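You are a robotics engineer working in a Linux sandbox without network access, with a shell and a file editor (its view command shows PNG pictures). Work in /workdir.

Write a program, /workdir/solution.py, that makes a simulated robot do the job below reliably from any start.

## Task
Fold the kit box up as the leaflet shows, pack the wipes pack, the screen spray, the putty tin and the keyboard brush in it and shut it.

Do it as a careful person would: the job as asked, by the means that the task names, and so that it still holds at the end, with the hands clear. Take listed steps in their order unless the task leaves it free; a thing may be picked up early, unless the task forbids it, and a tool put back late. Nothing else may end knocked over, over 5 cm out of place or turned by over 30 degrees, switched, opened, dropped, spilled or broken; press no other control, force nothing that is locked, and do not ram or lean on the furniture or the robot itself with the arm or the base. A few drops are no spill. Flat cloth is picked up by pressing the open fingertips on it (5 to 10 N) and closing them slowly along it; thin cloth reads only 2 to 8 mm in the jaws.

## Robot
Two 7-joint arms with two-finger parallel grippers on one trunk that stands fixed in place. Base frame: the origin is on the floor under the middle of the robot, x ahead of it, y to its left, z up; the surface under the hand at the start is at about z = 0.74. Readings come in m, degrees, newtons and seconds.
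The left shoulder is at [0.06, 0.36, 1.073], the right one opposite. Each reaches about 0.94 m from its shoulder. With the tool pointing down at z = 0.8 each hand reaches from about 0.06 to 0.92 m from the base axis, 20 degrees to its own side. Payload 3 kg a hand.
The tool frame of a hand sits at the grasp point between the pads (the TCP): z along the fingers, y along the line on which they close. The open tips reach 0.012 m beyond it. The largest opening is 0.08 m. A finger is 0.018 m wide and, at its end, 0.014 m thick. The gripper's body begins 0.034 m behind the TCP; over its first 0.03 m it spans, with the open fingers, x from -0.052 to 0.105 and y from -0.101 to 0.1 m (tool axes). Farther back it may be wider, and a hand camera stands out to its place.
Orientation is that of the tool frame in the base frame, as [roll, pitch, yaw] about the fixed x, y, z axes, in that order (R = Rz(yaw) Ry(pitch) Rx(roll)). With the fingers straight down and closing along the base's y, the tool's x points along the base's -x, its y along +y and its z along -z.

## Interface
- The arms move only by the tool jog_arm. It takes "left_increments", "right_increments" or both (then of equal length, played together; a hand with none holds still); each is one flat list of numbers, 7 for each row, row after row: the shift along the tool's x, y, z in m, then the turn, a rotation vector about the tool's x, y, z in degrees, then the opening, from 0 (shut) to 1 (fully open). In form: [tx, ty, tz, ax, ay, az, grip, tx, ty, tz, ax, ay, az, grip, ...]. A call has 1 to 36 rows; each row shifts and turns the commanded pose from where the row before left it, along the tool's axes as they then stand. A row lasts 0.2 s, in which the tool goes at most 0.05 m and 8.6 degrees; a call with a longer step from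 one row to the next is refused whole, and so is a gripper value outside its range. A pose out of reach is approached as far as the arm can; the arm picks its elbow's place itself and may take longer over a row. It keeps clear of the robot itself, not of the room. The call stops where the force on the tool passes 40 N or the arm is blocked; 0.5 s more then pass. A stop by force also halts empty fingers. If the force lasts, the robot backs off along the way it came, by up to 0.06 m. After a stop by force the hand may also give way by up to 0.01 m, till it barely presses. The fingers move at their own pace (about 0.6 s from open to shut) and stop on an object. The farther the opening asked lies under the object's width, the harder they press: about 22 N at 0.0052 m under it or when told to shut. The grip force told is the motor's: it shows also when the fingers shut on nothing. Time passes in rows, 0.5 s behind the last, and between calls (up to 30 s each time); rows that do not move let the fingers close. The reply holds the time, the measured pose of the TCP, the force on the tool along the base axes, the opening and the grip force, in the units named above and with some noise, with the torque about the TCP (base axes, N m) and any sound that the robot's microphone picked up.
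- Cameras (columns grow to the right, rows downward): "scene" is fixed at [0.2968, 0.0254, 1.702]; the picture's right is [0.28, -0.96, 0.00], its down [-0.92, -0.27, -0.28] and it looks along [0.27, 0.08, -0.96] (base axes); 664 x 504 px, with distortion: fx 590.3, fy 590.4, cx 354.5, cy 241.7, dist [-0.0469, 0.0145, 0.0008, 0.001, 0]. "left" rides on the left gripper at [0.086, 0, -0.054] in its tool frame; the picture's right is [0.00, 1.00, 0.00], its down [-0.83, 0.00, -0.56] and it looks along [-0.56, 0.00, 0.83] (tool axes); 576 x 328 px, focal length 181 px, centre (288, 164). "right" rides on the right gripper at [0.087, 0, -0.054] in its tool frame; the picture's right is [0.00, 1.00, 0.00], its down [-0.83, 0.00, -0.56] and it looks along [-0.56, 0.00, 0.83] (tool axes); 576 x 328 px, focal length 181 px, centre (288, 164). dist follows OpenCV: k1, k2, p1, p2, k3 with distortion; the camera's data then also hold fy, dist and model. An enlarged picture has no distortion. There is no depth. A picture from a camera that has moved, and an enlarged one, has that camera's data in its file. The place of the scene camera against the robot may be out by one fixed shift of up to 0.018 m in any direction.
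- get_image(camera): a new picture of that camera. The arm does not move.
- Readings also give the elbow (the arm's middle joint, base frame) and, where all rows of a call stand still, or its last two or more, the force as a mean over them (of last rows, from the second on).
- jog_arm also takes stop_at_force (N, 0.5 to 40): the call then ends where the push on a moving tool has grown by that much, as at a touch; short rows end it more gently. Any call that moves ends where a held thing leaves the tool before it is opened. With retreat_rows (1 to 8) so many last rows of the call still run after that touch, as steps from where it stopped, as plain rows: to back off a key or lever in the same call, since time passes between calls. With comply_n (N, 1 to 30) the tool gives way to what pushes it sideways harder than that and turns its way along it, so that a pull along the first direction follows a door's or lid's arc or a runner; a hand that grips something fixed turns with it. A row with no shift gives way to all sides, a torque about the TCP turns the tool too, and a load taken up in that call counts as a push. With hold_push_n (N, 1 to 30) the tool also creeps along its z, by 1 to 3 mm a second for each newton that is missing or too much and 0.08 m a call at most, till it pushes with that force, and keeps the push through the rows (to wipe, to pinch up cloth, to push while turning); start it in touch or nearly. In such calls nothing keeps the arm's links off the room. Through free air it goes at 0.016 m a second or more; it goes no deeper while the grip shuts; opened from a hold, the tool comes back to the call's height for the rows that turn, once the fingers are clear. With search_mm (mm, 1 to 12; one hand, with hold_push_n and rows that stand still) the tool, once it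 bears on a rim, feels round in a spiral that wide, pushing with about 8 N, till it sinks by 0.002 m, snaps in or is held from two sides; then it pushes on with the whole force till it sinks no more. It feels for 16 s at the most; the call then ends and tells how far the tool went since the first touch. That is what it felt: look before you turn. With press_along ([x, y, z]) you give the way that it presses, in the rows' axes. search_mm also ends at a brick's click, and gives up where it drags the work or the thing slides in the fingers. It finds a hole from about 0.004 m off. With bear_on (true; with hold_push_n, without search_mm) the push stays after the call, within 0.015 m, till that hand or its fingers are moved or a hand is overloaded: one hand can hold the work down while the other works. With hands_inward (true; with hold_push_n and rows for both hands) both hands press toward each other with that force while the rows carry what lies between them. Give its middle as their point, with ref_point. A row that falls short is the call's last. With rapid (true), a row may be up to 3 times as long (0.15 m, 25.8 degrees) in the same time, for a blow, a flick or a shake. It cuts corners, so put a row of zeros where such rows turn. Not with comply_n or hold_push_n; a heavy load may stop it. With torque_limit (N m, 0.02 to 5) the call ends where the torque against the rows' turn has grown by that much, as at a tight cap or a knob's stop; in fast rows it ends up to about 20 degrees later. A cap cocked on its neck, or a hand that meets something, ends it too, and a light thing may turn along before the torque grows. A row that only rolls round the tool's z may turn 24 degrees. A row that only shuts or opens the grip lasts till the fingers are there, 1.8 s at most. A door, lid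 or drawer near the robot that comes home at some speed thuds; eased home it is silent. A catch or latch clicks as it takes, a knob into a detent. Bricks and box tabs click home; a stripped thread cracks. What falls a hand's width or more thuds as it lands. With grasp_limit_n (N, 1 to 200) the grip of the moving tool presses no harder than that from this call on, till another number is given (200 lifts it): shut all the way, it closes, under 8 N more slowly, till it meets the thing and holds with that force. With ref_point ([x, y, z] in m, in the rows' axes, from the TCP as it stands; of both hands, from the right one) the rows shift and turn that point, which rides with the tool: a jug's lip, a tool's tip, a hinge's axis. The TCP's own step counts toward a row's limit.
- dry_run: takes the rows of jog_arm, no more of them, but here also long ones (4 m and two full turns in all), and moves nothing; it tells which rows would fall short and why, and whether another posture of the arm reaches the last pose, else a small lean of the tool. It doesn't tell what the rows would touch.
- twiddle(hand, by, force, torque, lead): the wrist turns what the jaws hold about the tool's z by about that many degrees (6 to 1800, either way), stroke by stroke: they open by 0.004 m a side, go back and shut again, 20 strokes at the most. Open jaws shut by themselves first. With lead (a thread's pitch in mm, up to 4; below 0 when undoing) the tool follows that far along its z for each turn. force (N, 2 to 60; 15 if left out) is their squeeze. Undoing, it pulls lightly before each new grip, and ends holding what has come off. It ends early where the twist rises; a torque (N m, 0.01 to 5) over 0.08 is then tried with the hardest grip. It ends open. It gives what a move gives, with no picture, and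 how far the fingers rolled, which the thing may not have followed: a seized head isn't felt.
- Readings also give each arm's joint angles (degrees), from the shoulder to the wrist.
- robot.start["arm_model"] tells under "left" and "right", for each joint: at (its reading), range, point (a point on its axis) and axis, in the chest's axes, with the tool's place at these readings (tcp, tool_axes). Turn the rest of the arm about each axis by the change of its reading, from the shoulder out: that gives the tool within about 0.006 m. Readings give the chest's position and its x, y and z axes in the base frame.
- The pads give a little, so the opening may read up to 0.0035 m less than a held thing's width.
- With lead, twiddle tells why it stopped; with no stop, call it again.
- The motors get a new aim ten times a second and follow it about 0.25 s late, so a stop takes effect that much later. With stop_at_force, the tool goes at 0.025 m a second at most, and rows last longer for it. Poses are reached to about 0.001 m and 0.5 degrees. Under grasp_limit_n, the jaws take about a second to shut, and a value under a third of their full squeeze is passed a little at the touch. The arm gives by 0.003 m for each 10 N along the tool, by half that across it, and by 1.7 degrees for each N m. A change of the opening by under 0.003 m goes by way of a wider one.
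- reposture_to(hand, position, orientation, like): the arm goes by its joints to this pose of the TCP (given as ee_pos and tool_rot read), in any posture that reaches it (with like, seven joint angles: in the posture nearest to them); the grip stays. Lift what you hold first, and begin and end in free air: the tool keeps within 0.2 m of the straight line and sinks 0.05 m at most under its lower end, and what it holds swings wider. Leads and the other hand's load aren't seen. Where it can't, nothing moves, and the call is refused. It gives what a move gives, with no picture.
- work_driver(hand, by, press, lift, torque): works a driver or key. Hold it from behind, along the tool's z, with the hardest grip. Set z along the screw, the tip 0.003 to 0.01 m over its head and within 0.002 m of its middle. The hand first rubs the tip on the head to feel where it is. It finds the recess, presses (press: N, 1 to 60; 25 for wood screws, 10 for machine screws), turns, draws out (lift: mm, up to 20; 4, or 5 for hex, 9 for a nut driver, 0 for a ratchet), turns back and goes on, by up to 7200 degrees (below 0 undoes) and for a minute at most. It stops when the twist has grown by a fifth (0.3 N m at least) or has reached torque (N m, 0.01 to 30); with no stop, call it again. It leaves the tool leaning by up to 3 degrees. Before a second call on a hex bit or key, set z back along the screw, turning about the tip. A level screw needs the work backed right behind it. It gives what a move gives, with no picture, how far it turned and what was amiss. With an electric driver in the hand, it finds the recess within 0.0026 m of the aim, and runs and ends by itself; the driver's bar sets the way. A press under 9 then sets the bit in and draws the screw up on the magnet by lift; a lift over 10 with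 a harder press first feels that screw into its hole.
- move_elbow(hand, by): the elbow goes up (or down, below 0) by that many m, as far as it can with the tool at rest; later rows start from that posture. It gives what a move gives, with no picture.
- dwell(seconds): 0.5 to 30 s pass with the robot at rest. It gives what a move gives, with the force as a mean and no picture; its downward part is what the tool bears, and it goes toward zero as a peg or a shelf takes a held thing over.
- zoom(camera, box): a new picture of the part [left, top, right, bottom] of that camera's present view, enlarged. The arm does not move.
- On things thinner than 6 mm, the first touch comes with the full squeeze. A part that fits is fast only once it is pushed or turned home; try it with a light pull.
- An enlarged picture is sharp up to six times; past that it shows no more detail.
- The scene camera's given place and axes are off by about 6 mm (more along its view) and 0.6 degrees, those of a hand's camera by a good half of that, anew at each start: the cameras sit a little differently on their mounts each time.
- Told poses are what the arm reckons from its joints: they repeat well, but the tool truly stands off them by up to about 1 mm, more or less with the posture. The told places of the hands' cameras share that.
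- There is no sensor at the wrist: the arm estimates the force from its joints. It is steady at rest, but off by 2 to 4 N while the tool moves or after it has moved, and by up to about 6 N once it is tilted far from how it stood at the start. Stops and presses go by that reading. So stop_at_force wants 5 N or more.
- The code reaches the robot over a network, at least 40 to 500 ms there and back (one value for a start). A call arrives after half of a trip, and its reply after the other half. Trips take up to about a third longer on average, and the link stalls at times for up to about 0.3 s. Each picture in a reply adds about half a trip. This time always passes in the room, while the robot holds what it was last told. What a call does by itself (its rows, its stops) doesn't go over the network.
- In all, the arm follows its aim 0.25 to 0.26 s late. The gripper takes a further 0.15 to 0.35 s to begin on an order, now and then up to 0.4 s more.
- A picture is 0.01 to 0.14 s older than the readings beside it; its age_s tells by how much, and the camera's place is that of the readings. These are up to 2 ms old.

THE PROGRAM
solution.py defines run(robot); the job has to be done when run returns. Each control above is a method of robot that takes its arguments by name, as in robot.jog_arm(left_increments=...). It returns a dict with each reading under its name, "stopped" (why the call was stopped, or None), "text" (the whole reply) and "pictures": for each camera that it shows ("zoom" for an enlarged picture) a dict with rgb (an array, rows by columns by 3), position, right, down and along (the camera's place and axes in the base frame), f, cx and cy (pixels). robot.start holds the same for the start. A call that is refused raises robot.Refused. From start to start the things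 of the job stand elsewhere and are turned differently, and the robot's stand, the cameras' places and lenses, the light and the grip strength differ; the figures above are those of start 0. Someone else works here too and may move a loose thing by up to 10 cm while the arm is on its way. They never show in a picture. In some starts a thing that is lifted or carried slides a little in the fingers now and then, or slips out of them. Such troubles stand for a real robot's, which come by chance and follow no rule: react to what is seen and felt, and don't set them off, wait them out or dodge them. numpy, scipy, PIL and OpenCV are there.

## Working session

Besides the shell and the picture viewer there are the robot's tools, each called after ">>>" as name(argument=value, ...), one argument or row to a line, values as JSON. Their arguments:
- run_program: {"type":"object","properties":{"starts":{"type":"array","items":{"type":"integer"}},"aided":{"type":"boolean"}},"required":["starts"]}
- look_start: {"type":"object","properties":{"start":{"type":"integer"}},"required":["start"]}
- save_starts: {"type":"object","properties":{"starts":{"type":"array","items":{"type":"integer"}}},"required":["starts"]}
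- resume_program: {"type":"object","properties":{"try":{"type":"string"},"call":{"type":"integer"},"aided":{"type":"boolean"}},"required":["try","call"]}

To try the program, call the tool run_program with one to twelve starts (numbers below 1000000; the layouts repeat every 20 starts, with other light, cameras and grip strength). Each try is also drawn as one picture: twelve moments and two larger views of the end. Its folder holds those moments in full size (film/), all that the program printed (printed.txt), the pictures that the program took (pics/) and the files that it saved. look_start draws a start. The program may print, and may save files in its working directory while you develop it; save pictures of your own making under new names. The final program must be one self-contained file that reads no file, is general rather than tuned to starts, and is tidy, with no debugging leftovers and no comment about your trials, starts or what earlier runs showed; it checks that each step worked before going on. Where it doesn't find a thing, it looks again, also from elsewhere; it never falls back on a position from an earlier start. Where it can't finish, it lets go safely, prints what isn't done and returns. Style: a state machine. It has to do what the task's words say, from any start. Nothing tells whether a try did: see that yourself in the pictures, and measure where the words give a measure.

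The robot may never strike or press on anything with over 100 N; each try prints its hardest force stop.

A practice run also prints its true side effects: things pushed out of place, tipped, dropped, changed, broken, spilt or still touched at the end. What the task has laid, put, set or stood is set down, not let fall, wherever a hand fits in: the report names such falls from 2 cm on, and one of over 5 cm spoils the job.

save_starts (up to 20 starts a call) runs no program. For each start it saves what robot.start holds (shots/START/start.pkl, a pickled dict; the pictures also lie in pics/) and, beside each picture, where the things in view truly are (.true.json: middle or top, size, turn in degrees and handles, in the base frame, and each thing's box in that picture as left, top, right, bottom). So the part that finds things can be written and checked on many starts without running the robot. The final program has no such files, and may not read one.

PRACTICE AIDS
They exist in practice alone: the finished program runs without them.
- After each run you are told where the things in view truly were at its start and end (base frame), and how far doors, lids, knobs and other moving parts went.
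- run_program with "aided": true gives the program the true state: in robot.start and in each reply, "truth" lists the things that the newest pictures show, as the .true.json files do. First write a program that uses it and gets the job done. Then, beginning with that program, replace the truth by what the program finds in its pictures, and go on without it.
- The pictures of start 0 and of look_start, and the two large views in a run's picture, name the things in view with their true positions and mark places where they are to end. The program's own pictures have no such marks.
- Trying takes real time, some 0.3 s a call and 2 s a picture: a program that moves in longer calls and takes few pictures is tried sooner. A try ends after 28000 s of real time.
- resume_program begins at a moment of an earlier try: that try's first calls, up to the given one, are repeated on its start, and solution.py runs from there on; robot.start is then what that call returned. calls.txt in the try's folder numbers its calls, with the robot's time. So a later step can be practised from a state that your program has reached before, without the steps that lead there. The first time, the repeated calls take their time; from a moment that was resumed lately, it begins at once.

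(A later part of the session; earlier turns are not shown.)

```bash
cd /workdir && python3 tmp/cl.py $(ls runs | tail -1) 386 424 | sed 's/ffe=90//;s/nfe=90//;s/inn=92//;s/ns=89//;s/rim=87//;s/fs=89//' | cut -c1-210 | head -16
```

```text
387 jog3 F[-0.6 -80.2 68.4][-2 -0 -1]w80 D[-1 317.9 242.4][0 -1 1]w80 bac=34 box=[-0 1 1] fbe=86 fla=97 fro=89   lid=-1 nbe=85   tilt=0
388 jog4 F[-0.6 -80.2 67.3][-2 -1 11]w80 D[-1.1 318 242.5][1 -0 -0]w80 bac=34 box=[-0 1 1] fbe=86 fla=97 fro=90   lid=-1 nbe=85   tilt=0
389 jog4 F[-0.6 -79.7 67.1][-4 -0 22]w80 D[-1.3 318.1 242.6][1 0 -0]w80
390 jog2 F[-0.6 -79.5 67.2][-3 -0 24]w80 D[-1.4 318 242.6][1 1 -1]w80
391 jog8 F[-0.5 -79.5 67.1][-2 0 24]w80 D[-81.9 266.3 106 ][-0 3 2]w80 box=[-0 1 1] fbe=86 fla=97 fro=90   lid=-1 nbe=85 nlw=42  rim=88 tilt=0
392 jog16 F[-0.3 -79.5 67.2][-3 1 24]w80 D[-83.3 41.5 132.5][-1 4 2]w80 box=[-0 1 2] fla=97 flw=92 fro=90   lid=30 nbe=90 nlw=42  rim=88 tilt=0
393 jog12 F[0 -79.6 67 ][-2 -0 23]w80 D[-39.8 35.9 129.8][-7 4 0]w80 box=[1 -0 2] fla=97 flw=92 fro=90  inn=91 lid=30 nbe=90 nlw=94  rim=88 tilt=0
394 jog7 F[0.2 -79.7 67.1][-1 0 23]w80 D[-39.3 0 89.1][-6 2 2]w80 bac=90 box=[1 -0 1] fla=97 flw=92 fro=90 inn=91 lid=64 nbe=90 nlw=95  rim=88 tilt=0
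395 jog4 F[0.2 -79.6 67 ][-2 -1 24]w80 D[-45.7 6.9 102.8][-1 1 1]w80 bac=90 box=[1 -0 1] fla=97 flw=92 fro=90 inn=91 lid=64 nbe=90 nlw=87  rim=88 tilt=0
396 jog5 F[-0.2 -81.9 69.2][-0 0 -2]w80 D[-45.2 6.9 102.7][-2 0 1]w80 bac=90 box=[1 -0 1] fla=97 flw=92 fro=89 inn=91 lid=64 nbe=90 nlw=87  rim=88 tilt=0
397 jog6 F[-0.1 -82.1 69.1][1 -3 -2]w80 D[-44.3 -3.5 80.9][-1 3 7]w80 bac=90 box=[1 -2 1] fla=126 flw=92 fro=89 inn=91 lid=79 nbe=90 nlw=87  rim=88 tilt=0
398 jog7 F[-0.5 -143.3 125.4][0 -1 -1]w80 D[-45 -3.7 80 ][-1 1 5]w80 bac=90 box=[1 -2 1] fla=98 flw=92 fro=89 inn=91 lid=80 nbe=90 nlw=88  rim=88 tilt=0
399 jog4 F[-0.3 -143.4 125.3][0 -2 -1]w80 D[-44.4 -4.9 63.9][-1 -0 7]w80 bac=90 box=[1 -2 1] fla=98 flw=92 fro=89 inn=91 lid=91 nbe=90 nlw=88  rim=88 tilt=0
400 jog21 F[-0.3 -143.4 125.3][1 -2 -2]w80 D[-44.5 -4.7 62.5][-1 1 7]w80 bac=90 box=[1 -2 1] fla=98 flw=92 fro=89 inn=91 lid=92 nbe=90 nlw=88 ns=90 rim=88 tilt=0
401 jog3 F[-0.2 -143.3 125.3][0 -2 -2]w80 D[-45.3 -4.9 72.3][-0 -1 -0]w80
402 jog8 F[-0.2 -143.4 125.2][1 -1 -1]w80 D[-0.3 209.3 193 ][-0 -2 1]w80 box=[1 -2 1] fla=98 flw=92 fro=89 fs=90 inn=91 lid=92 nlw=88 ns=90 rim=88 tilt=0
```

```bash
cd /workdir && cat mk.sh && wc -l src/*.py && cat src/e_job.py | sed -n 1,420p
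```

```text
#!/bin/bash
# mk.sh 'practice arguments' [extra file]
cd /workdir; cat src/*.py dev/rec.py $2 > solution.py; printf "\n\ndef run(robot):\n    practice(robot, $1)\n" >> solution.py; python3 -m py_compile solution.py && date
  168 src/a_base.py
  239 src/b_vision.py
  206 src/c_arms.py
  262 src/d_things.py
 1027 src/e_job.py
 1902 total


# --------------------------------------------------------------------------------------- job

ALONG = upright(180)
TOWARD_FRONT, TOWARD_LID = upright(-90), upright(90)
TOE, HEEL = vec(-FINGER_WIDTH / 2, 0, 12), vec(FINGER_WIDTH / 2, 0, 12)
WALLS = [f'{side} wall' for side in SIDES.values()]
EARS = [name for name in PANELS if name.endswith('ear')]
LOCKED = WALLS + ['far front ear', 'near front ear', 'front', 'rim', 'inner']
WINGS = ['far wing', 'near wing']
LID_FLAPS = WINGS + ['flap']
CREASED = {'far wing': 75, 'near wing': 30, 'flap': 80}
RIM_Y, RIM_Z = -81.0, 52.0
WRIST = vec(0, 0, -207)
OVER_WALLS = 68.0
WING_ROOM = 73.0
ARM_REACH = 770.0
TRAY = [(0, -90), (80, -60), (-80, -60)]
FOR_FOLDING = Needs(
    None, [(-95, 0), (42, 165), (0, -170)], [(146, -68, 68), (126, -140, 137), (80, -215, 331), (112, 160, 280)],
    [((-145, -24), 335, 900), ((-110, -115), 350, 900), ((0, -200), 355, 900), ((-42, -215), 335, 900)],
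    [((-145, 24), 335, 900), ((42, 116), 340, 900)])
FOR_CREASING = Needs(
    0, TRAY + [(-112, 175), (-112, 265), (45, 330), (-45, 330)], [(118, -114, 350), (145, 170, 300)],
    [((0, 270), 0, 730), ((0, -81), 395, 900)],
    [((-86, 220), 350, 900), ((-68, 260), 365, 900), ((0, 330), 350, 900), ((176, 220), 0, 700)])
FOR_PICKING = Needs(
    12, TRAY + [(-80, 84)], [(115, -120, 100), (200, 60, 370)],
    [((0, -81), 380, 900), ((40, 35), 0, 720)], [((0, 210), 370, 900), ((40, -30), 0, 720)])
FOR_SHUTTING = Needs(
    -7, TRAY + [(-80, 84)], [], [((0, -200), 400, 900)], [((-100, 330), 420, 900), ((-50, 60), 0, 640)])

# After a trouble in a state: the folds that are measured again, and the state that goes on if it is another.
FRONT_FOLDS, LID_FOLDS = ['front', 'rim', 'inner'], ['back', 'lid', 'near wing']
UNSURE = {'start_side_walls': WALLS, 'fold_side_walls': WALLS, 'start_front_wall': ['front'],
          'roll_front_wall': FRONT_FOLDS, 'lock_front_wall': FRONT_FOLDS, 'start_lid_flaps': LID_FLAPS,
          'crease_lid_flaps': LID_FLAPS, 'raise_back_wall': ['back'], 'pick_thing': ['back'], 'pack_thing': ['back'],
          'check_packing': ['back'], 'tuck_wing': LID_FOLDS, 'reach_lid': LID_FOLDS, 'shut_lid': LID_FOLDS,
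          'check_lid': LID_FOLDS}
GO_BACK = {'start_side_walls': 'place_blank', 'fold_side_walls': 'place_blank', 'lock_front_wall': 'roll_front_wall',
           'start_lid_flaps': 'make_room', 'crease_lid_flaps': 'make_room', 'pick_thing': 'check_packing',
           'pack_thing': 'check_packing', 'clear_way': 'check_packing'}
LID_SPRUNG = {'back': 48, 'lid': 25, 'near wing': 45}
Load = namedtuple('Load', 'hand home opening lift', defaults=(10,))


def lean(direction, angle):
    """Tilts an upright tool so that its wrist goes in a level direction."""
    return rot(np.cross(Z, direction), angle)


LEANING_OUT = lean(-Y, 33) @ TOWARD_FRONT


def inner_toe(s):
    """The fingertips' edge that faces the box when an ALONG hand stands on its side s."""
    return vec(s * FINGER_WIDTH / 2, 0, 12)


def edge_of(crease, length, fold):
    """Where (outward, height) the outer corner of a panel's free edge is at this fold."""
    c, s = cs(fold)
    return crease + length * c + CARD / 2 * s, CARD / 2 + length * s - CARD / 2 * c


def outside(first_length, first, total, reach, offset=CARD / 2):
    """(outward, height) of a point off the outer face of a panel that hangs on a first, folded one."""
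    (c, s), (C, S) = cs(first), cs(total)
    return first_length * c + reach * C + offset * S, CARD / 2 + first_length * s + reach * S - offset * C


class Job:
    """The state machine: each state does one step, checks it and names the next state."""

    def __init__(self, robot):
        self.robot = robot
        self.arms = Arms(robot)
        self.cameras = {'scene': Camera(10, 0.6), 'left': Camera(2.5, 0.3), 'right': Camera(2.5, 0.3)}
        self.box = self.table = None
        self.farthest = math.inf
        self.front_hand = self.lid_hand = None
        self.spots, self.facing = {}, dict.fromkeys(THINGS, 0 * X)
        self.packed, self.cleared = [], []
        self.holding = False
        self.load = self.held = self.troubled = None

    def run(self, state='survey'):
        failures = Counter()
        while state != 'done':
            try:
                state = self.step(state)
            except Trouble as trouble:
                print(f"{state.replace('_', ' ')}: {trouble}")
                self.let_go()
                if state != 'take_stock':
                    self.troubled = state
                failures[self.troubled, len(self.packed)] += 1
                if max(failures.values()) > 4:
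                    print(f"not done: {self.troubled.replace('_', ' ')} and the steps after it")
                    return
                state = 'survey' if state == 'survey' else 'take_stock'

    def step(self, state):
        return getattr(self, state)()

    # ------------------------------------------------------------------------------ helpers

    def at(self, point, R, opening=None, using=TIP):
        """The pose that puts a point of the tool on a point of the box frame."""
        box = self.box
        return Pose(box.world(point - R @ using), box.axes @ R @ np.diag([1.0, box.hand, 1.0]), opening)

    def by(self, hand, x, y, z, opening=None):
        return self.arms.shifted(hand, self.box.axes @ vec(x, y, z), opening)

    def raised(self, hand, height, opening=None):
        """The hand's pose with its tips straight above, at this height at least."""
        return self.arms.shifted(hand, max(0.0, TABLE + height + 12 - self.arms.aim[hand].p[2]) * Z, opening)

    def expect(self, **folds):
        self.box = self.box.changed({name.replace('_', ' '): angle for name, angle in folds.items()})

    def view(self, camera):
        picture = self.arms.call('get_image', camera=camera)['pictures'][camera]
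        view = View(picture, self.cameras[camera], self.arms.parts())
        if self.table:
            view.leave_out_wood(self.table)
        return view

    def look(self, scans=None, views=None):
        """Measures where the box is and the folds named in scans, each among its angles."""
        views, scans = views or [self.view(hand) for hand in HANDS], scans or {}
        spreads = {'x': 10, 'y': 10, 'yaw': 3}
        locked = LOCKED if self.box.folds['inner'] == 90 else ['rim', 'inner']
        spreads.update({name: 4 for name, angle in self.box.folds.items() if angle and name not in locked})
        spreads.update(dict.fromkeys(scans, 6))

        def refine(box):
            box = box.changed({name: box.folds[name] for name in scans})
            if scans:
                place = fit_box(views, box, spreads, (12, 5)).box
                box = box.changed({name: place.value(name) for name in spreads if name not in scans})
                for name, angles in scans.items():
                    box = box.changed({name: scan_fold(views, box, name, angles)})
            return fit_box(views, box, spreads, (5, 2.5) if scans else (12, 5, 2.5))

        fit = refine(self.box)
        if fit.share < 0.7:
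            fit = max(fit, refine(climb(views, self.box)), key=lambda f: f.count)
        if fit.share < 0.45 or fit.count < 40:
            raise Trouble('the box is not where it was')
        moved = max(np.linalg.norm(fit.box.world(p) - self.box.world(p)) for p in (-90 * Y, 250 * Y))
        self.box = fit.box
        return moved

    def approach(self, paths, scans=None):
        """Brings the hands to the ends of paths(), again if the box is then seen elsewhere."""
        self.arms.spread()
        self.arms.move(paths())
        self.arms.spread()
        for _ in range(3):
            if self.look(scans) < 12:
                return
            self.arms.move({hand: path[-1:] for hand, path in paths().items()})
        raise Trouble('the box keeps moving')

    def hold(self, hand, point, R, force, opening=None, using=TIP, direction=-Z):
        """Sets the fingertips on a point of the card and keeps it pressed down."""
        self.arms.move({hand: [self.at(point + 14 * Z, R, opening, using), self.at(point + 2 * Z, R, None, using)]},
                       step=25, rest=1)
        if not self.arms.press(hand, force, direction=self.box.axes @ direction):
            raise Trouble('the holding hand found no card under it')

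    def skim(self, hand, pose):
        """Slides the toe of pose(height, gap) up to an edge, as low as it goes freely; tells that height."""
        arms = self.arms
        for clearance in (0.9, 1.5, 2.1):
            arms.move({hand: [pose(14, 7), pose(2.5, 7)]}, step=25, rest=1)
            height = clearance + arms.aim[hand].p[2] - arms.pose(hand).p[2]
            try:
                arms.move({hand: [pose(height, 7)]}, step=0.6)
                arms.move({hand: [pose(height, -3)]}, step=2.5, rest=1)
                return height
            except Trouble:
                arms.take_aim(hand)
        raise Trouble('the fingertips drag on the table')

    def let_go(self):
        """Puts back what a hand has taken up and lifts both hands clear of everything."""
        arms, load = self.arms, self.load
        self.holding, self.load, arms.carrying = False, None, False
        for hand in sorted(HANDS, key=lambda hand: bool(load) and hand == load.hand):
            try:
                if load and hand == load.hand and arms.opening(hand) > 4:
                    self.put_back(load)
                elif arms.opening(hand) > max(4, arms.aim[hand].opening + 2):
                    arms.grip(hand, min(arms.opening(hand) + 16, FULL_OPENING))
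                arms.move({hand: [self.raised(hand, 190)]}, step=15)
            except Trouble as trouble:
                print(f'letting go: {trouble}')

    def put_back(self, load):
        """Sets a load down where it was taken up, or on what is in the way, and opens the hand."""
        arms, (hand, home, opening, lift) = self.arms, load
        over = [home._replace(p=home.p + height * Z) for height in (lift, min(lift, 30))]
        with contextlib.suppress(Trouble):
            arms.move({hand: [self.raised(hand, over[0].p[2] - TABLE - TIP[2]), *over]}, step=20)
        arms.lower(hand, home, 10)
        arms.grip(hand, opening)

    def parked(self, hand):
        """A pose beside the table, out of the other hand's way and of the scene camera's view."""
        return Pose(vec(430, 470 * self.arms.chains[hand].side, TABLE + 240), ALONG, FULL_OPENING)

    def over_lid(self, box=None):
        """A height at which the fingertips pass over the whole box."""
        return max(180.0, max(corners[:, 2].max() for corners in (box or self.box).solids()) - TABLE + 25)

    def watching(self, heading=90, x=0, apart=140, height=None):
        """Poses from which both hand cameras, turned outward to this heading, see the whole box."""
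        poses = {hand: self.at((x, 70 + s * apart, height or self.over_lid()), upright(s * heading), FULL_OPENING)
                 for hand, s in ((self.front_hand, -1), (self.lid_hand, 1))}
        return {hand: [self.arms.chains[hand].off_the_trunk(pose)] for hand, pose in poses.items()}

    def overlook(self, height=None):
        """Takes both hands up, over a raised lid, and to where they see the whole box."""
        height = height or self.over_lid()
        self.arms.move({hand: [self.raised(hand, height)] + path for hand, path in self.watching(height=height).items()})
        self.arms.spread()

    def side_hands(self):
        """The hand for each side wall, chosen so that the arms do not cross."""
        hands = (self.lid_hand, self.front_hand)
        return dict(zip((1, -1), hands if self.box.yaw * self.box.hand > 3 else hands[::-1]))

    def stagger(self, hand):
        return 1 if hand == self.lid_hand else -1

    def best_place(self, needs):
        return choose_place(self.box, needs, self.table,
                            [bulk(name, spot) for name, spot in self.spots.items() if name not in self.packed],
                            self.farthest, [self.arms.chains[h].shoulder for h in (self.front_hand, self.lid_hand)])

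    def in_tray(self, point):
        return (abs(self.box.local(point)[:2]) < (SIDE_X, BACK_Y)).all()

    def on_table(self, point):
        return point[0] > self.table.near and self.table.right < point[1] < self.table.left

    def sight(self, view, name):
        return sight(view, name, self.in_tray, CARD) or sight(view, name, self.on_table)

    def note_things(self, views, names=THINGS):
        """Notes where the views show these things; tells the names of those that they show well."""
        seen = []
        for name in names:
            sightings = [s for s in (self.sight(view, name) for view in views) if s and s.miss < 3]
            if sightings:
                self.facing[name] = 0.7 * self.facing[name] + sum(s.facing for s in sightings)
                self.spots[name] = blend(name, sightings, self.facing[name])
                seen.append(name)
        return seen

    def find_things(self, names):
        """Looks for these things, from other places too, until all of them have been seen."""
        arms, missing = self.arms, set(names)
        for y, z in ((None, None), (470, 240), (180, 220), (330, 200)):
            if y:
                arms.move({hand: [self.raised(hand, self.over_lid()),
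                                  self.parked(hand)._replace(p=vec(self.box.x + 20, y * arms.chains[hand].side, TABLE + z))]
                           for hand in HANDS})
            missing -= set(self.note_things([self.view(camera) for camera in self.cameras]))
            if not missing:
                return
        raise Trouble(f"not found: {', '.join(missing)}")

    # ------------------------------------------------------------------------------- states

    def survey(self):
        """Finds the blank and, from several views with each hand, the errors of the cameras' mounts."""
        arms = self.arms
        for hand in HANDS:
            arms.swing(hand, self.parked(hand))
        scene = self.view('scene')
        fit = fit_box([scene], search_box(scene, None), {'x': 20, 'y': 20, 'yaw': 4})
        if fit.count < 60:
            raise Trouble('the blank is not in view')
        self.box = fit.box
        self.lid_hand, self.front_hand = HANDS[::self.box.hand]
        views = []
        for station in ((90,), (0, 45, 140, 190), (90, 0, 205, 100), (180, -45)):
            arms.move(self.watching(*station))
            views += [self.view(hand) for hand in HANDS]
        spreads = {'x': 30, 'y': 30, 'yaw': 5}
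        box = fit_box(views, climb(views, self.box), spreads, (20, 12)).box
        fit = fit_box(views, box, spreads, (12, 6, 3, 2.5), [self.cameras[hand] for hand in HANDS])
        if fit.share < 0.65:
            raise Trouble('the views of the blank do not agree')
        self.box = fit.box
        fit_box([scene], self.box, {}, (25, 12, 6, 3), [self.cameras['scene']])
        self.table = find_table([scene] + views, self.box)
        self.note_things([scene] + views)
        return 'place_blank'

    def take_stock(self):
        """After a trouble, finds the box again and measures the folds that may have changed."""
        unsure = UNSURE.get(self.troubled, [])

        def find():
            self.overlook(self.over_lid(self.box.changed(LID_SPRUNG)) if unsure == LID_FOLDS else None)
            views = [self.view(hand) for hand in HANDS]
            guesses = [self.box, self.box.changed(LID_SPRUNG)] if unsure == LID_FOLDS else [self.box]
            self.box = max((climb(views, guess, unsure) for guess in guesses), key=lambda box: cover(views, box))
            self.look(dict.fromkeys(unsure, range(0, 101, 4)), views)

        try:
            find()
        except Trouble:
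            self.arms.move({hand: [self.parked(hand)] for hand in HANDS})
            scene = self.view('scene')
            self.box = climb([scene], search_box(scene, self.box.folds, self.box.hand), unsure)
            find()
        if unsure == LID_FOLDS:
            return 'reach_lid' if self.box.folds['back'] > 70 else 'check_packing'
        return GO_BACK.get(self.troubled, self.troubled)

    def place_blank(self):
        """Pushes the blank by its edges, until both hands have room to work on it."""
        if self.troubled:
            self.note_things([self.view(camera) for camera in self.cameras])
        for _ in range(4):
            goal = self.best_place(FOR_FOLDING)
            if goal is None:
                break
            x, y, _ = self.box.local(goal.origin)
            if y > 15:
                self.push_blank(self.front_hand, vec(0, -190, 0), -90, y)
            elif y < -15:
                self.push_blank(self.lid_hand, vec(0, FLAP_Y + FLAP_LEN, 0), 90, -y)
            else:
                self.push_blank(self.side_hands()[-1], vec(-SIDE_X - SIDE_LEN, 40, 0), 180, x)
        return 'start_side_walls'

    def push_blank(self, hand, edge, heading, distance):
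        """Pushes with both fingertips on an edge of the blank that faces this heading."""
        arms, outward = self.arms, vec(*cs(heading), 0)

        def toes(z, gap):
            return self.at(edge + gap * outward + z * Z, upright(heading), FULL_OPENING, TOE)

        self.approach(lambda: {**self.watching(apart=240), hand: [toes(50, 7)]})
        floor = self.skim(hand, toes)
        arms.move({hand: [toes(floor, -distance)]}, step=6, rest=1)
        arms.move({hand: [toes(floor + 3, 6 - distance), toes(70, 6 - distance)]}, step=15)
        self.box = self.box.changed(dict(zip('xy', self.box.world(-distance * outward))))
        arms.move(self.watching())
        self.look()

    def start_side_walls(self):
        """Breaks the two side creases, so that both walls stand off the table."""
        for _ in range(4):
            flat = [s for s, side in SIDES.items() if self.box.folds[f'{side} wall'] < 7]
            if not flat:
                return 'fold_side_walls'
            self.lever_side_wall(flat[0])
        raise Trouble('a side wall still lies flat')

    def lever_side_wall(self, s):
        """One hand pins the wall on side s while the other lifts the blank by the opposite edge."""
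        arms, pinning, lifting = self.arms, self.side_hands()[s], self.side_hands()[-s]
        pin, pin_R = vec(s * 98, 24 * self.stagger(pinning), CARD), lean(s * X, 20 if s > 0 else 8) @ ALONG
        y = 24 * self.stagger(lifting)
        edge, height = edge_of(SIDE_X, SIDE_LEN, self.box.folds[f'{SIDES[-s]} wall'])
        self.approach(lambda: self.abreast({
            pinning: self.at(pin + 55 * Z, pin_R, FULL_OPENING, inner_toe(-s)),
            lifting: self.at((-s * 98, y, max(55, height + 25)), ALONG, 60, inner_toe(-s))}))
        contact = inner_toe(-s) - (min(height, 25) if height > 6 else 0) * Z

        def beside(z, gap=6.0):
            return self.at((-s * (edge + gap), y, z), ALONG, None, inner_toe(-s))

        arms.move({lifting: [beside(height + 18)]})
        if height <= 6:
            floor = self.skim(lifting, beside)
        else:
            floor = max(2.5, height - 25)
            arms.move({lifting: [beside(floor)]}, step=15)
            arms.move({lifting: [beside(floor, -3)]}, step=3)
        self.hold(pinning, pin, pin_R, 24, using=inner_toe(-s), direction=pin_R[:, 2])
        if not arms.press(lifting, 10, 14, self.box.axes @ (s * X), give=0.45):
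            raise Trouble('the lifting hand found no edge')
        crease = vec(s * SIDE_X, y, floor)
        spoke = self.box.local(arms.aim[lifting].p) + ALONG @ contact - crease

        def lifted(angle, slack=0.0):
            point = crease + rot(s * Y, angle) @ (spoke + slack * unit(spoke))
            return self.at(point, lean(X, angle / 5 if s < 0 else 0) @ ALONG, None, contact)

        arms.move({lifting: [lifted(a) for a in (1.5, *range(4, 49, 3))]}, step=12, rest=3)
        arms.move({lifting: [lifted(a) for a in (40, 34, 28, 22, 17)] + [lifted(13, 5), lifted(8, 9)]}, step=12)
        arms.move({pinning: [self.by(pinning, s, 0, 7), self.by(pinning, s * 3, 0, 19)]}, step=3)
        arms.move({pinning: [self.raised(pinning, 60)],
                   lifting: [self.raised(lifting, 60), self.at((-s * 98, y, 60), ALONG, None, inner_toe(-s))]})
        self.box = self.box.changed({f'{SIDES[s]} wall': 14.0})
        self.look({wall: range(0, 60, 3) for wall in WALLS if self.box.folds[wall]})

    def abreast(self, poses):
        """Paths to these poses on which the hands first part along x and then pass each other."""
        paths = {}
        for hand, pose in poses.items():
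            now, goal = self.box.local(self.arms.aim[hand].p), self.box.local(pose.p)
            paths[hand] = [pose._replace(p=self.box.world((max(goal[0], min(now[0], -100)), now[1], goal[2]))), pose]
        return paths

    def fold_side_walls(self):
        """Squeezes both side walls well past upright, so that they spring back to nearly upright.

        The box slides toward the wall that gives first; the hands follow it and then bring it back.
        """
```

```bash
cd /workdir && sed -n 420,740p src/e_job.py
```

```text
        """
        arms, hands = self.arms, self.side_hands()
        start = {s: min(self.box.folds[f'{side} wall'], 70) for s, side in SIDES.items()}
        edges = {s: edge_of(SIDE_X, SIDE_LEN, start[s]) for s in SIDES}

        def toe(s, x, z, tilt=0.0):
            return self.at((s * x, 22 * self.stagger(hands[s]), z), lean(s * X, tilt) @ ALONG, 70, inner_toe(s))

        def pushing(s, fold, squeeze):
            if fold > 80:
                c, sine = cs(fold)
                z = min(32.0, 1.5 + 44 * sine - 1.5 * c)
                tilt = min(fold - 80, 55) * (0.55 if s > 0 else 0.38)
                x = SIDE_X + (1.5 + (z - 1.5) * c) / sine
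                return toe(s, x - squeeze * sine, z + squeeze * c, tilt)
            x, z = edge_of(SIDE_X, SIDE_LEN, fold)
            return toe(s, x - squeeze, float(np.clip(z - min(13, edges[s][1] - 3), 3, 32)))

        def both(steps):
            return {hands[s]: [pushing(s, max(fold, start[s]), squeeze) for fold, squeeze in steps] for s in SIDES}

        self.approach(lambda: self.abreast({hands[s]: toe(s, 100, max(55, edges[s][1] + 20)) for s in SIDES}))
        arms.move({hands[s]: [toe(s, edges[s][0] + 7, edges[s][1] + 16), pushing(s, start[s], -7)] for s in SIDES},
                  step=20)
        arms.move(both([(fold, 3) for fold in (0, 22, 30, 40, 50, 60, 70, 80, 92, 105, 118, 130)]), step=5)
        self.expect(far_wall=130, near_wall=130)
        before = self.box
        self.look(dict.fromkeys(WALLS, range(0, 150, 5)))
        x, y, _ = before.world(before.local(self.box.origin) * X)
        self.box = before.changed({'x': x, 'y': y})
        arms.move(both([(138, 3), (144, 4), (150, 5)]), step=3)
        arms.call('dwell', seconds=10)
        arms.move(both([(138, 0), (120, -2)]), step=10)
        self.box = before
        arms.move(both([(120, -2), (100, -3), (80, -4), (70, -10)]), step=10)
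        arms.move({hands[s]: [toe(s, 100, 75)] for s in SIDES})
        self.expect(far_wall=88, near_wall=88, **dict.fromkeys(EARS, -16))
        self.look(dict.fromkeys(WALLS, range(0, 100, 4)))
        if min(self.box.folds[wall] for wall in WALLS) < 72:
            raise Trouble('a side wall did not come up')
        return 'fold_front_ears'

    def sweep_ear(self, hand, s, end, top):
        """Sweeps an ear at the front (end -1) or back (end 1) of side wall s inward, up to top.

        The finger comes in over the things, then pushes low down, so that the wall is not tipped inward.
        """
        name = f"{SIDES[s]} {'back' if end > 0 else 'front'} ear"
        slope = cs(self.box.folds[f'{SIDES[s]} wall'])[0]

        def behind(fold, gap=0.0, z=None, opening=30):
            c, sine = cs(fold)
            off = CARD / 2 + gap + (FINGER_THICKNESS + 5) * max(0.0, -c)
            point = (s * (SIDE_X + 15 * slope - 45 * sine + off * c), end * (EAR_Y + 45 * c + off * sine),
                     z or float(np.interp(fold, (-25, -5, 60), (28, 12, 22))))
            R = lean(s * X, 5 * c) @ lean(end * Y, 15 + 5 * max(0.0, -c)) @ upright(90 * end)
            return self.at(point, R, opening, TOE + s * end * opening / 2 * Y)

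        fold, rest = self.box.folds[name], 0.55 * top - 5
        first, clear = fold - 10 if fold > 15 else float(np.clip(fold - 10, -42, -26)), 8 + 35 * max(slope, 0)
        self.arms.move({hand: [behind(first, clear, 68, 44), behind(first, clear, 55, 44)]})
        self.arms.move({hand: [behind(first, clear, None, 44)]}, step=15)
        self.arms.move({hand: [behind(a) for a in np.linspace(first + 10, top, 9)]}, step=15, rest=3)
        self.arms.move({hand: [behind(a) for a in np.linspace(top, rest - 10, 5)[1:]] + [behind(rest - 15, 6, 72)]},
                       step=22)
        self.box = self.box.changed({name: rest})

    def hold_base(self, goal, scans=None):
        """The lid hand holds the base down while the front hand goes to goal()."""
        front, lid = self.front_hand, self.lid_hand
        if self.holding:
            return self.arms.move({front: [goal()]})

        def apart():
            return {hand: [self.at((self.box.local(self.arms.aim[hand].p)[0] * 0.4, y, 140), ALONG)]
                    for hand, y in ((front, -130), (lid, 140))}

        self.arms.move({hand: [self.raised(hand, 75)] + path for hand, path in apart().items()})
        self.approach(lambda: {front: [goal()], lid: [self.at((42, 116, 85), ALONG, FULL_OPENING)]}, scans)
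        self.hold(lid, vec(42, 116, CARD), ALONG, 17)
        self.holding = True

    def fold_front_ears(self):
        ears = {s: f'{side} front ear' for s, side in SIDES.items()}
        scans = dict.fromkeys(ears.values(), range(-45, 100, 5))
        self.hold_base(lambda: self.at((0, -150, 110), TOWARD_FRONT, 44), scans)
        for s, ear in ears.items():
            if self.box.folds[ear] < 62:
                self.sweep_ear(self.front_hand, s, -1, 148)
        self.arms.move({self.front_hand: [self.at((0, -150, 110), TOWARD_FRONT)]})
        self.look(scans)
        if min(self.box.folds[ear] for ear in ears.values()) < 40:
            raise Trouble('a front ear still sticks out')
        return 'start_front_wall'

    def start_front_wall(self):
        """Picks the front flaps up by their edge, a little at first, until their creases are broken."""
        hand, arms = self.front_hand, self.arms

        def toe(angle, squeeze, z=0.0):
            c, s = cs(angle)
            radius = ROLL_LEN + 1 - squeeze
            return self.at((0, FRONT_Y - radius * c, z + radius * s), lean(-Y, min(1.2 * angle, 16)) @ TOWARD_FRONT, 0, TOE)

        self.hold_base(lambda: toe(0, -8, 60))
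        arms.spread(hand)
        for angles in ((4, 8), (4, 8, 14, 20, 30, 40, 50)):
            floor = self.skim(hand, lambda z, gap: toe(0, -2 - gap, z))
            arms.press(hand, 9, 12, self.box.axes @ Y, give=0.45)
            squeeze = (arms.aim[hand].p - toe(0, 0, floor).p) @ self.box.axes @ Y
            arms.move({hand: [toe(a, squeeze + min(a, 16) / 4, floor) for a in angles]}, step=12)
            arms.move({hand: [toe(angles[-1] * 0.45, squeeze + 3, floor), toe(angles[-1] * 0.4, -10, floor)]}, step=12)
        arms.move({hand: [self.at((0, -190, 110), TOWARD_FRONT)]})
        self.expect(front=16)
        self.look({'front': range(0, 45, 3)})
        if self.box.folds['front'] < 7:
            raise Trouble('the front wall still lies flat')
        return 'roll_front_wall'

    def astride(self, y, z, opening, tilt=0.0):
        """The front hand astride the front wall, with the tip of its outer pad at (y, z)."""
        return self.at((-42, y, z), lean(-Y, tilt) @ ALONG, opening, vec(0, -opening / 2, 12))

    def roll_front_wall(self):
        """One finger raises the front wall and rolls its inner half over the ears; the other backs the wall."""
        hand, arms = self.front_hand, self.arms

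        def toe(y, z, tilt=0.0):
            opening = float(np.clip(y + 198, 0, 44))
            return self.at((-42, y, z), lean(-Y, tilt) @ ALONG, opening, vec(0, opening / 2 + FINGER_THICKNESS, 12))

        def at_edge(front, total):
            y, z = outside(FRONT_LEN, front, total, 55)
            return toe(FRONT_Y - y - 1.8, z - 13.3)

        def on_face(front, total, tilt):
            y, z = outside(FRONT_LEN, front, total, 41, -0.3)
            return toe(FRONT_Y - y, z, tilt)

        self.hold_base(lambda: toe(-205, 50))
        arms.spread(hand)
        arms.move({hand: [toe(-198, 18)]}, step=25)
        arms.move({hand: [at_edge(*a) for a in ((14, 21), (20, 35), (24, 50), (26, 65), (26, 80), (26, 95), (26, 108))]},
                  step=10)
        arms.move({hand: [on_face(*a) for a in ((45, 118, 0), (60, 130, 0), (72, 146, 5), (80, 160, 12), (86, 168, 16))]},
                  step=8)
        arms.move({hand: [self.astride(*a) for a in ((-93, 44, 38, 16), (-86, 45, 30, 16), (-86, 40, 30, 12),
                                                     (-86, 34, 30, 8), (-86, 25, 30, 4), (-86, 16, 30), (-86, 14, 22))]},
                  step=3)
        self.expect(**dict.fromkeys(LOCKED, 90))
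        return 'lock_front_wall'

    def lock_front_wall(self):
        """Pinches the rolled wall lower and lower until its two tabs click into their slots."""
        hand, arms = self.front_hand, self.arms
        for z in (14, 10, *[8] * 7):
            with contextlib.suppress(Trouble):
                width = arms.opening(hand)
                arms.move({hand: [self.astride(-86, z, width + 4)]}, step=3, rest=1)
                arms.move({hand: [self.astride(-88, z, max(9, width - 6))._replace(opening=0)]}, step=3, rest=2)
                if arms.opening(hand) < 11:
                    arms.grip(hand, arms.opening(hand) + 0.5)
                    arms.press(hand, 24, 5)
            if arms.clicks >= 2:
                break
        arms.move({hand: [self.astride(-94, 9, 26)]}, rest=1)
        arms.move({hand: [self.astride(-94, 70, 26), self.at((0, RIM_Y, 70), TOWARD_FRONT, FULL_OPENING)]})
        self.seat_rim()
        if arms.clicks < 2:
            raise Trouble('the tabs did not click')
        return 'make_room'

    def seat_rim(self):
        """Presses the top of the front wall level, which drives its tabs all the way home."""
        self.hold(self.front_hand, vec(0, RIM_Y, RIM_Z), TOWARD_FRONT, 22, FULL_OPENING)
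        self.arms.move({self.front_hand: [self.by(self.front_hand, 0, 0, 20)]}, step=10)

    def move_box(self, needs):
        """Draws the box by its front wall to the place that suits these needs best."""
        arms, goal = self.arms, self.best_place(needs)
        if goal is None:
            return
        self.pinch_front_wall(lambda: self.watching()[self.lid_hand][0])
        start = self.box

        def carried(hand, share, height):
            box = start.changed({n: (1 - share) * start.value(n) + share * goal.value(n) for n in ('x', 'y', 'yaw')})
            pose = arms.aim[hand]
            return Pose(box.world(start.local(pose.p) + height * Z), rot(Z, box.yaw - start.yaw) @ pose.R)

        steps = (0, 4), (0.5, 4), (1, 4), (1, 0)
        arms.move({hand: [carried(hand, *step) for step in steps] for hand in HANDS}, step=15, turn=3, rest=1)
        self.box = goal
        self.release()
        if self.look() > 20:
            raise Trouble('the box did not come along')

    def make_room(self):
        """Brings the lid onto the table, clear of the things and within reach of both hands."""
        arms = self.arms
        self.holding = False
        arms.move({hand: [self.raised(hand, 70)] for hand in HANDS}, step=20)
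        arms.move(self.watching(180))
        self.find_things(THINGS)
        self.farthest = np.median([spot.p[0] for spot in self.spots.values()]) - 70
        self.move_box(FOR_CREASING)
        return 'fold_back_ears'

    def hold_front_wall(self, goal, force, scans=None):
        """The front hand stands on the front wall, leaning out of the way, while the lid hand goes to goal()."""
        front, lid = self.front_hand, self.lid_hand
        point, R = vec(0, RIM_Y, RIM_Z), LEANING_OUT
        self.holding = False
        self.arms.move({lid: [self.raised(lid, 80)]}, step=20)
        self.approach(lambda: {front: [self.at(point + 35 * Z, R, FULL_OPENING, HEEL)], lid: [goal()]}, scans)
        self.hold(front, point, R, force, using=HEEL)

    def fold_back_ears(self):
        hand, ears = self.lid_hand, {s: f'{side} back ear' for s, side in SIDES.items()}
        scans = dict.fromkeys(ears.values(), range(-45, 105, 5))
        self.hold_front_wall(lambda: self.at((0, 150, 130), TOWARD_LID, 44), 22, scans)
        for s, ear in ears.items():
            if self.box.folds[ear] < 75:
                self.sweep_ear(hand, s, 1, 176)
        self.arms.move({hand: [self.at((0, 170, 130), TOWARD_LID)],
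                        self.front_hand: [self.raised(self.front_hand, 90)]}, step=25)
        self.look(scans)
        if min(self.box.folds[ear] for ear in ears.values()) < 65:
            raise Trouble('a back ear still sticks out')
        return 'start_lid_flaps'

    def pinch_front_wall(self, goal, x=0):
        """The front hand takes the tray by its front wall at x, while the lid hand goes to goal()."""
        hand, arms = self.front_hand, self.arms
        self.approach(lambda: {hand: [self.at((x, RIM_Y, 85), ALONG, 30)], self.lid_hand: [goal()]})
        arms.move({hand: [self.at((x, RIM_Y, 65), ALONG)]})
        if arms.lower(hand, self.at((x, RIM_Y, 26 + x / 10), ALONG), 12) > 5:
            raise Trouble('a finger landed on the front wall')
        self.load = Load(hand, arms.aim[hand]._replace(opening=0), 30)
        arms.grip(hand, 0)
        if not 6 < arms.opening(hand) < 14:
            raise Trouble('the fingers missed the front wall')
        return arms.aim[hand]

    def carry_tray(self, path, **options):
        """Moves the front hand, which holds the tray by its front wall."""
        self.arms.move({self.front_hand: path}, **options)
        if self.arms.opening(self.front_hand) < 5:
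            raise Trouble('the front wall slid out of the fingers')

    def release(self):
        """Opens the hand that holds something and lifts it off."""
        hand = self.load.hand
        self.arms.grip(hand, self.load.opening)
        self.load, self.arms.carrying = None, False
        self.arms.move({hand: [self.raised(hand, 100)]}, step=20)

    def tipped(self, pose, pivot, axis, angle, share=1.0):
        """A pose carried round a level axis of the box frame; the tool turns by a share of the angle."""
        centre, axis = self.box.world(pivot), self.box.hand * self.box.axes @ axis
        return Pose(centre + rot(axis, angle) @ (pose.p - centre), rot(axis, angle * share) @ pose.R, pose.opening)

    def start_lid_flaps(self):
        """Breaks the creases of both wings and the flap: each is pinned while the tray is tipped toward it."""
        front, lid, arms = self.front_hand, self.lid_hand, self.arms
        flat = [name for name in LID_FLAPS if self.box.folds[name] < 9]

        def lever(name, pin, R, opening, heel, outward, tip):
            arms.move({lid: [self.at(pin + 55 * Z, R, opening, heel)]})
            arms.spread(lid)
            self.hold(lid, pin, R, 28, using=heel, direction=R[:, 2])
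            self.carry_tray([tip(a) for a in (10, 20, 30, 40, 50)], step=25, rest=2)
            self.carry_tray([tip(a) for a in (40, 30, 21)], step=25, rest=1)
            arms.move({lid: [self.by(lid, *(3 * outward + 10 * Z)), self.by(lid, *(8 * outward + 60 * Z))]}, step=10)
            self.carry_tray([tip(a) for a in (10, 4)], step=25)
            self.carry_tray([tip(0)], step=3, rest=1)
            self.box = self.box.changed({name: 16})

        def pitched(angle):
            back = self.tipped(self.at((0, 108, 1.5), ALONG, None, 0 * TIP), (0, FLAP_Y, 1.5), -X, angle)
            pose = self.tipped(home, (0, 108, 1.5), -X, max(0.6 * angle, angle - 14))
            return pose._replace(p=pose.p + back.p - self.box.world((0, 108, 1.5)))

        def lever_wing(s, tilt, share):
            lever(f'{SIDES[s]} wing', vec(s * 94, 220, CARD), lean(s * X, tilt) @ ALONG, 60, inner_toe(-s), s * X,
                  lambda angle: self.tipped(home, (s * WING_X, 0, 1.5), s * Y, angle, share))

        def waiting():
            return self.at((0, 220, 110), ALONG, 60)

        if 'near wing' in flat:
            home = self.pinch_front_wall(waiting, 46)
            lever_wing(-1, 8, 0.4)
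            self.release()
        if set(flat) - {'near wing'}:
            home = self.pinch_front_wall(waiting)
            if 'far wing' in flat:
                lever_wing(1, 22, 0.8)
            if 'flap' in flat:
                lever('flap', vec(0, 312, CARD), lean(Y, 10) @ TOWARD_LID, 70, HEEL, Y, pitched)
            self.release()
        arms.move({lid: [self.at((0, 300, 130), TOWARD_LID)]})
        self.look(dict.fromkeys(flat, range(0, 40, 3)))
        if min(self.box.folds[name] for name in LID_FLAPS) < 8:
            raise Trouble('a wing or the flap still lies flat')
        return 'crease_lid_flaps'

    def crease_lid_flaps(self):
        """Creases the far wing and the flap till they stay square, and the near wing so that it springs out.

        That spring against the side wall is what keeps the lid shut.
        """
        front, lid, arms = self.front_hand, self.lid_hand, self.arms
        self.approach(lambda: {front: [self.at((0, 20, 100), TOWARD_FRONT, 60), self.at((0, 150, 80), TOWARD_FRONT)],
                               lid: [self.at((0, 330, 100), lean(Y, 22) @ TOWARD_LID, FULL_OPENING)]})
        self.hold(front, vec(0, 150, CARD), TOWARD_FRONT, 29)

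        def crease(name, top, reach, tilt, lowest, finger):
            def behind(fold, squeeze):
                x, z = edge_of(0, reach, fold)
                if fold >= 90 - tilt:
```

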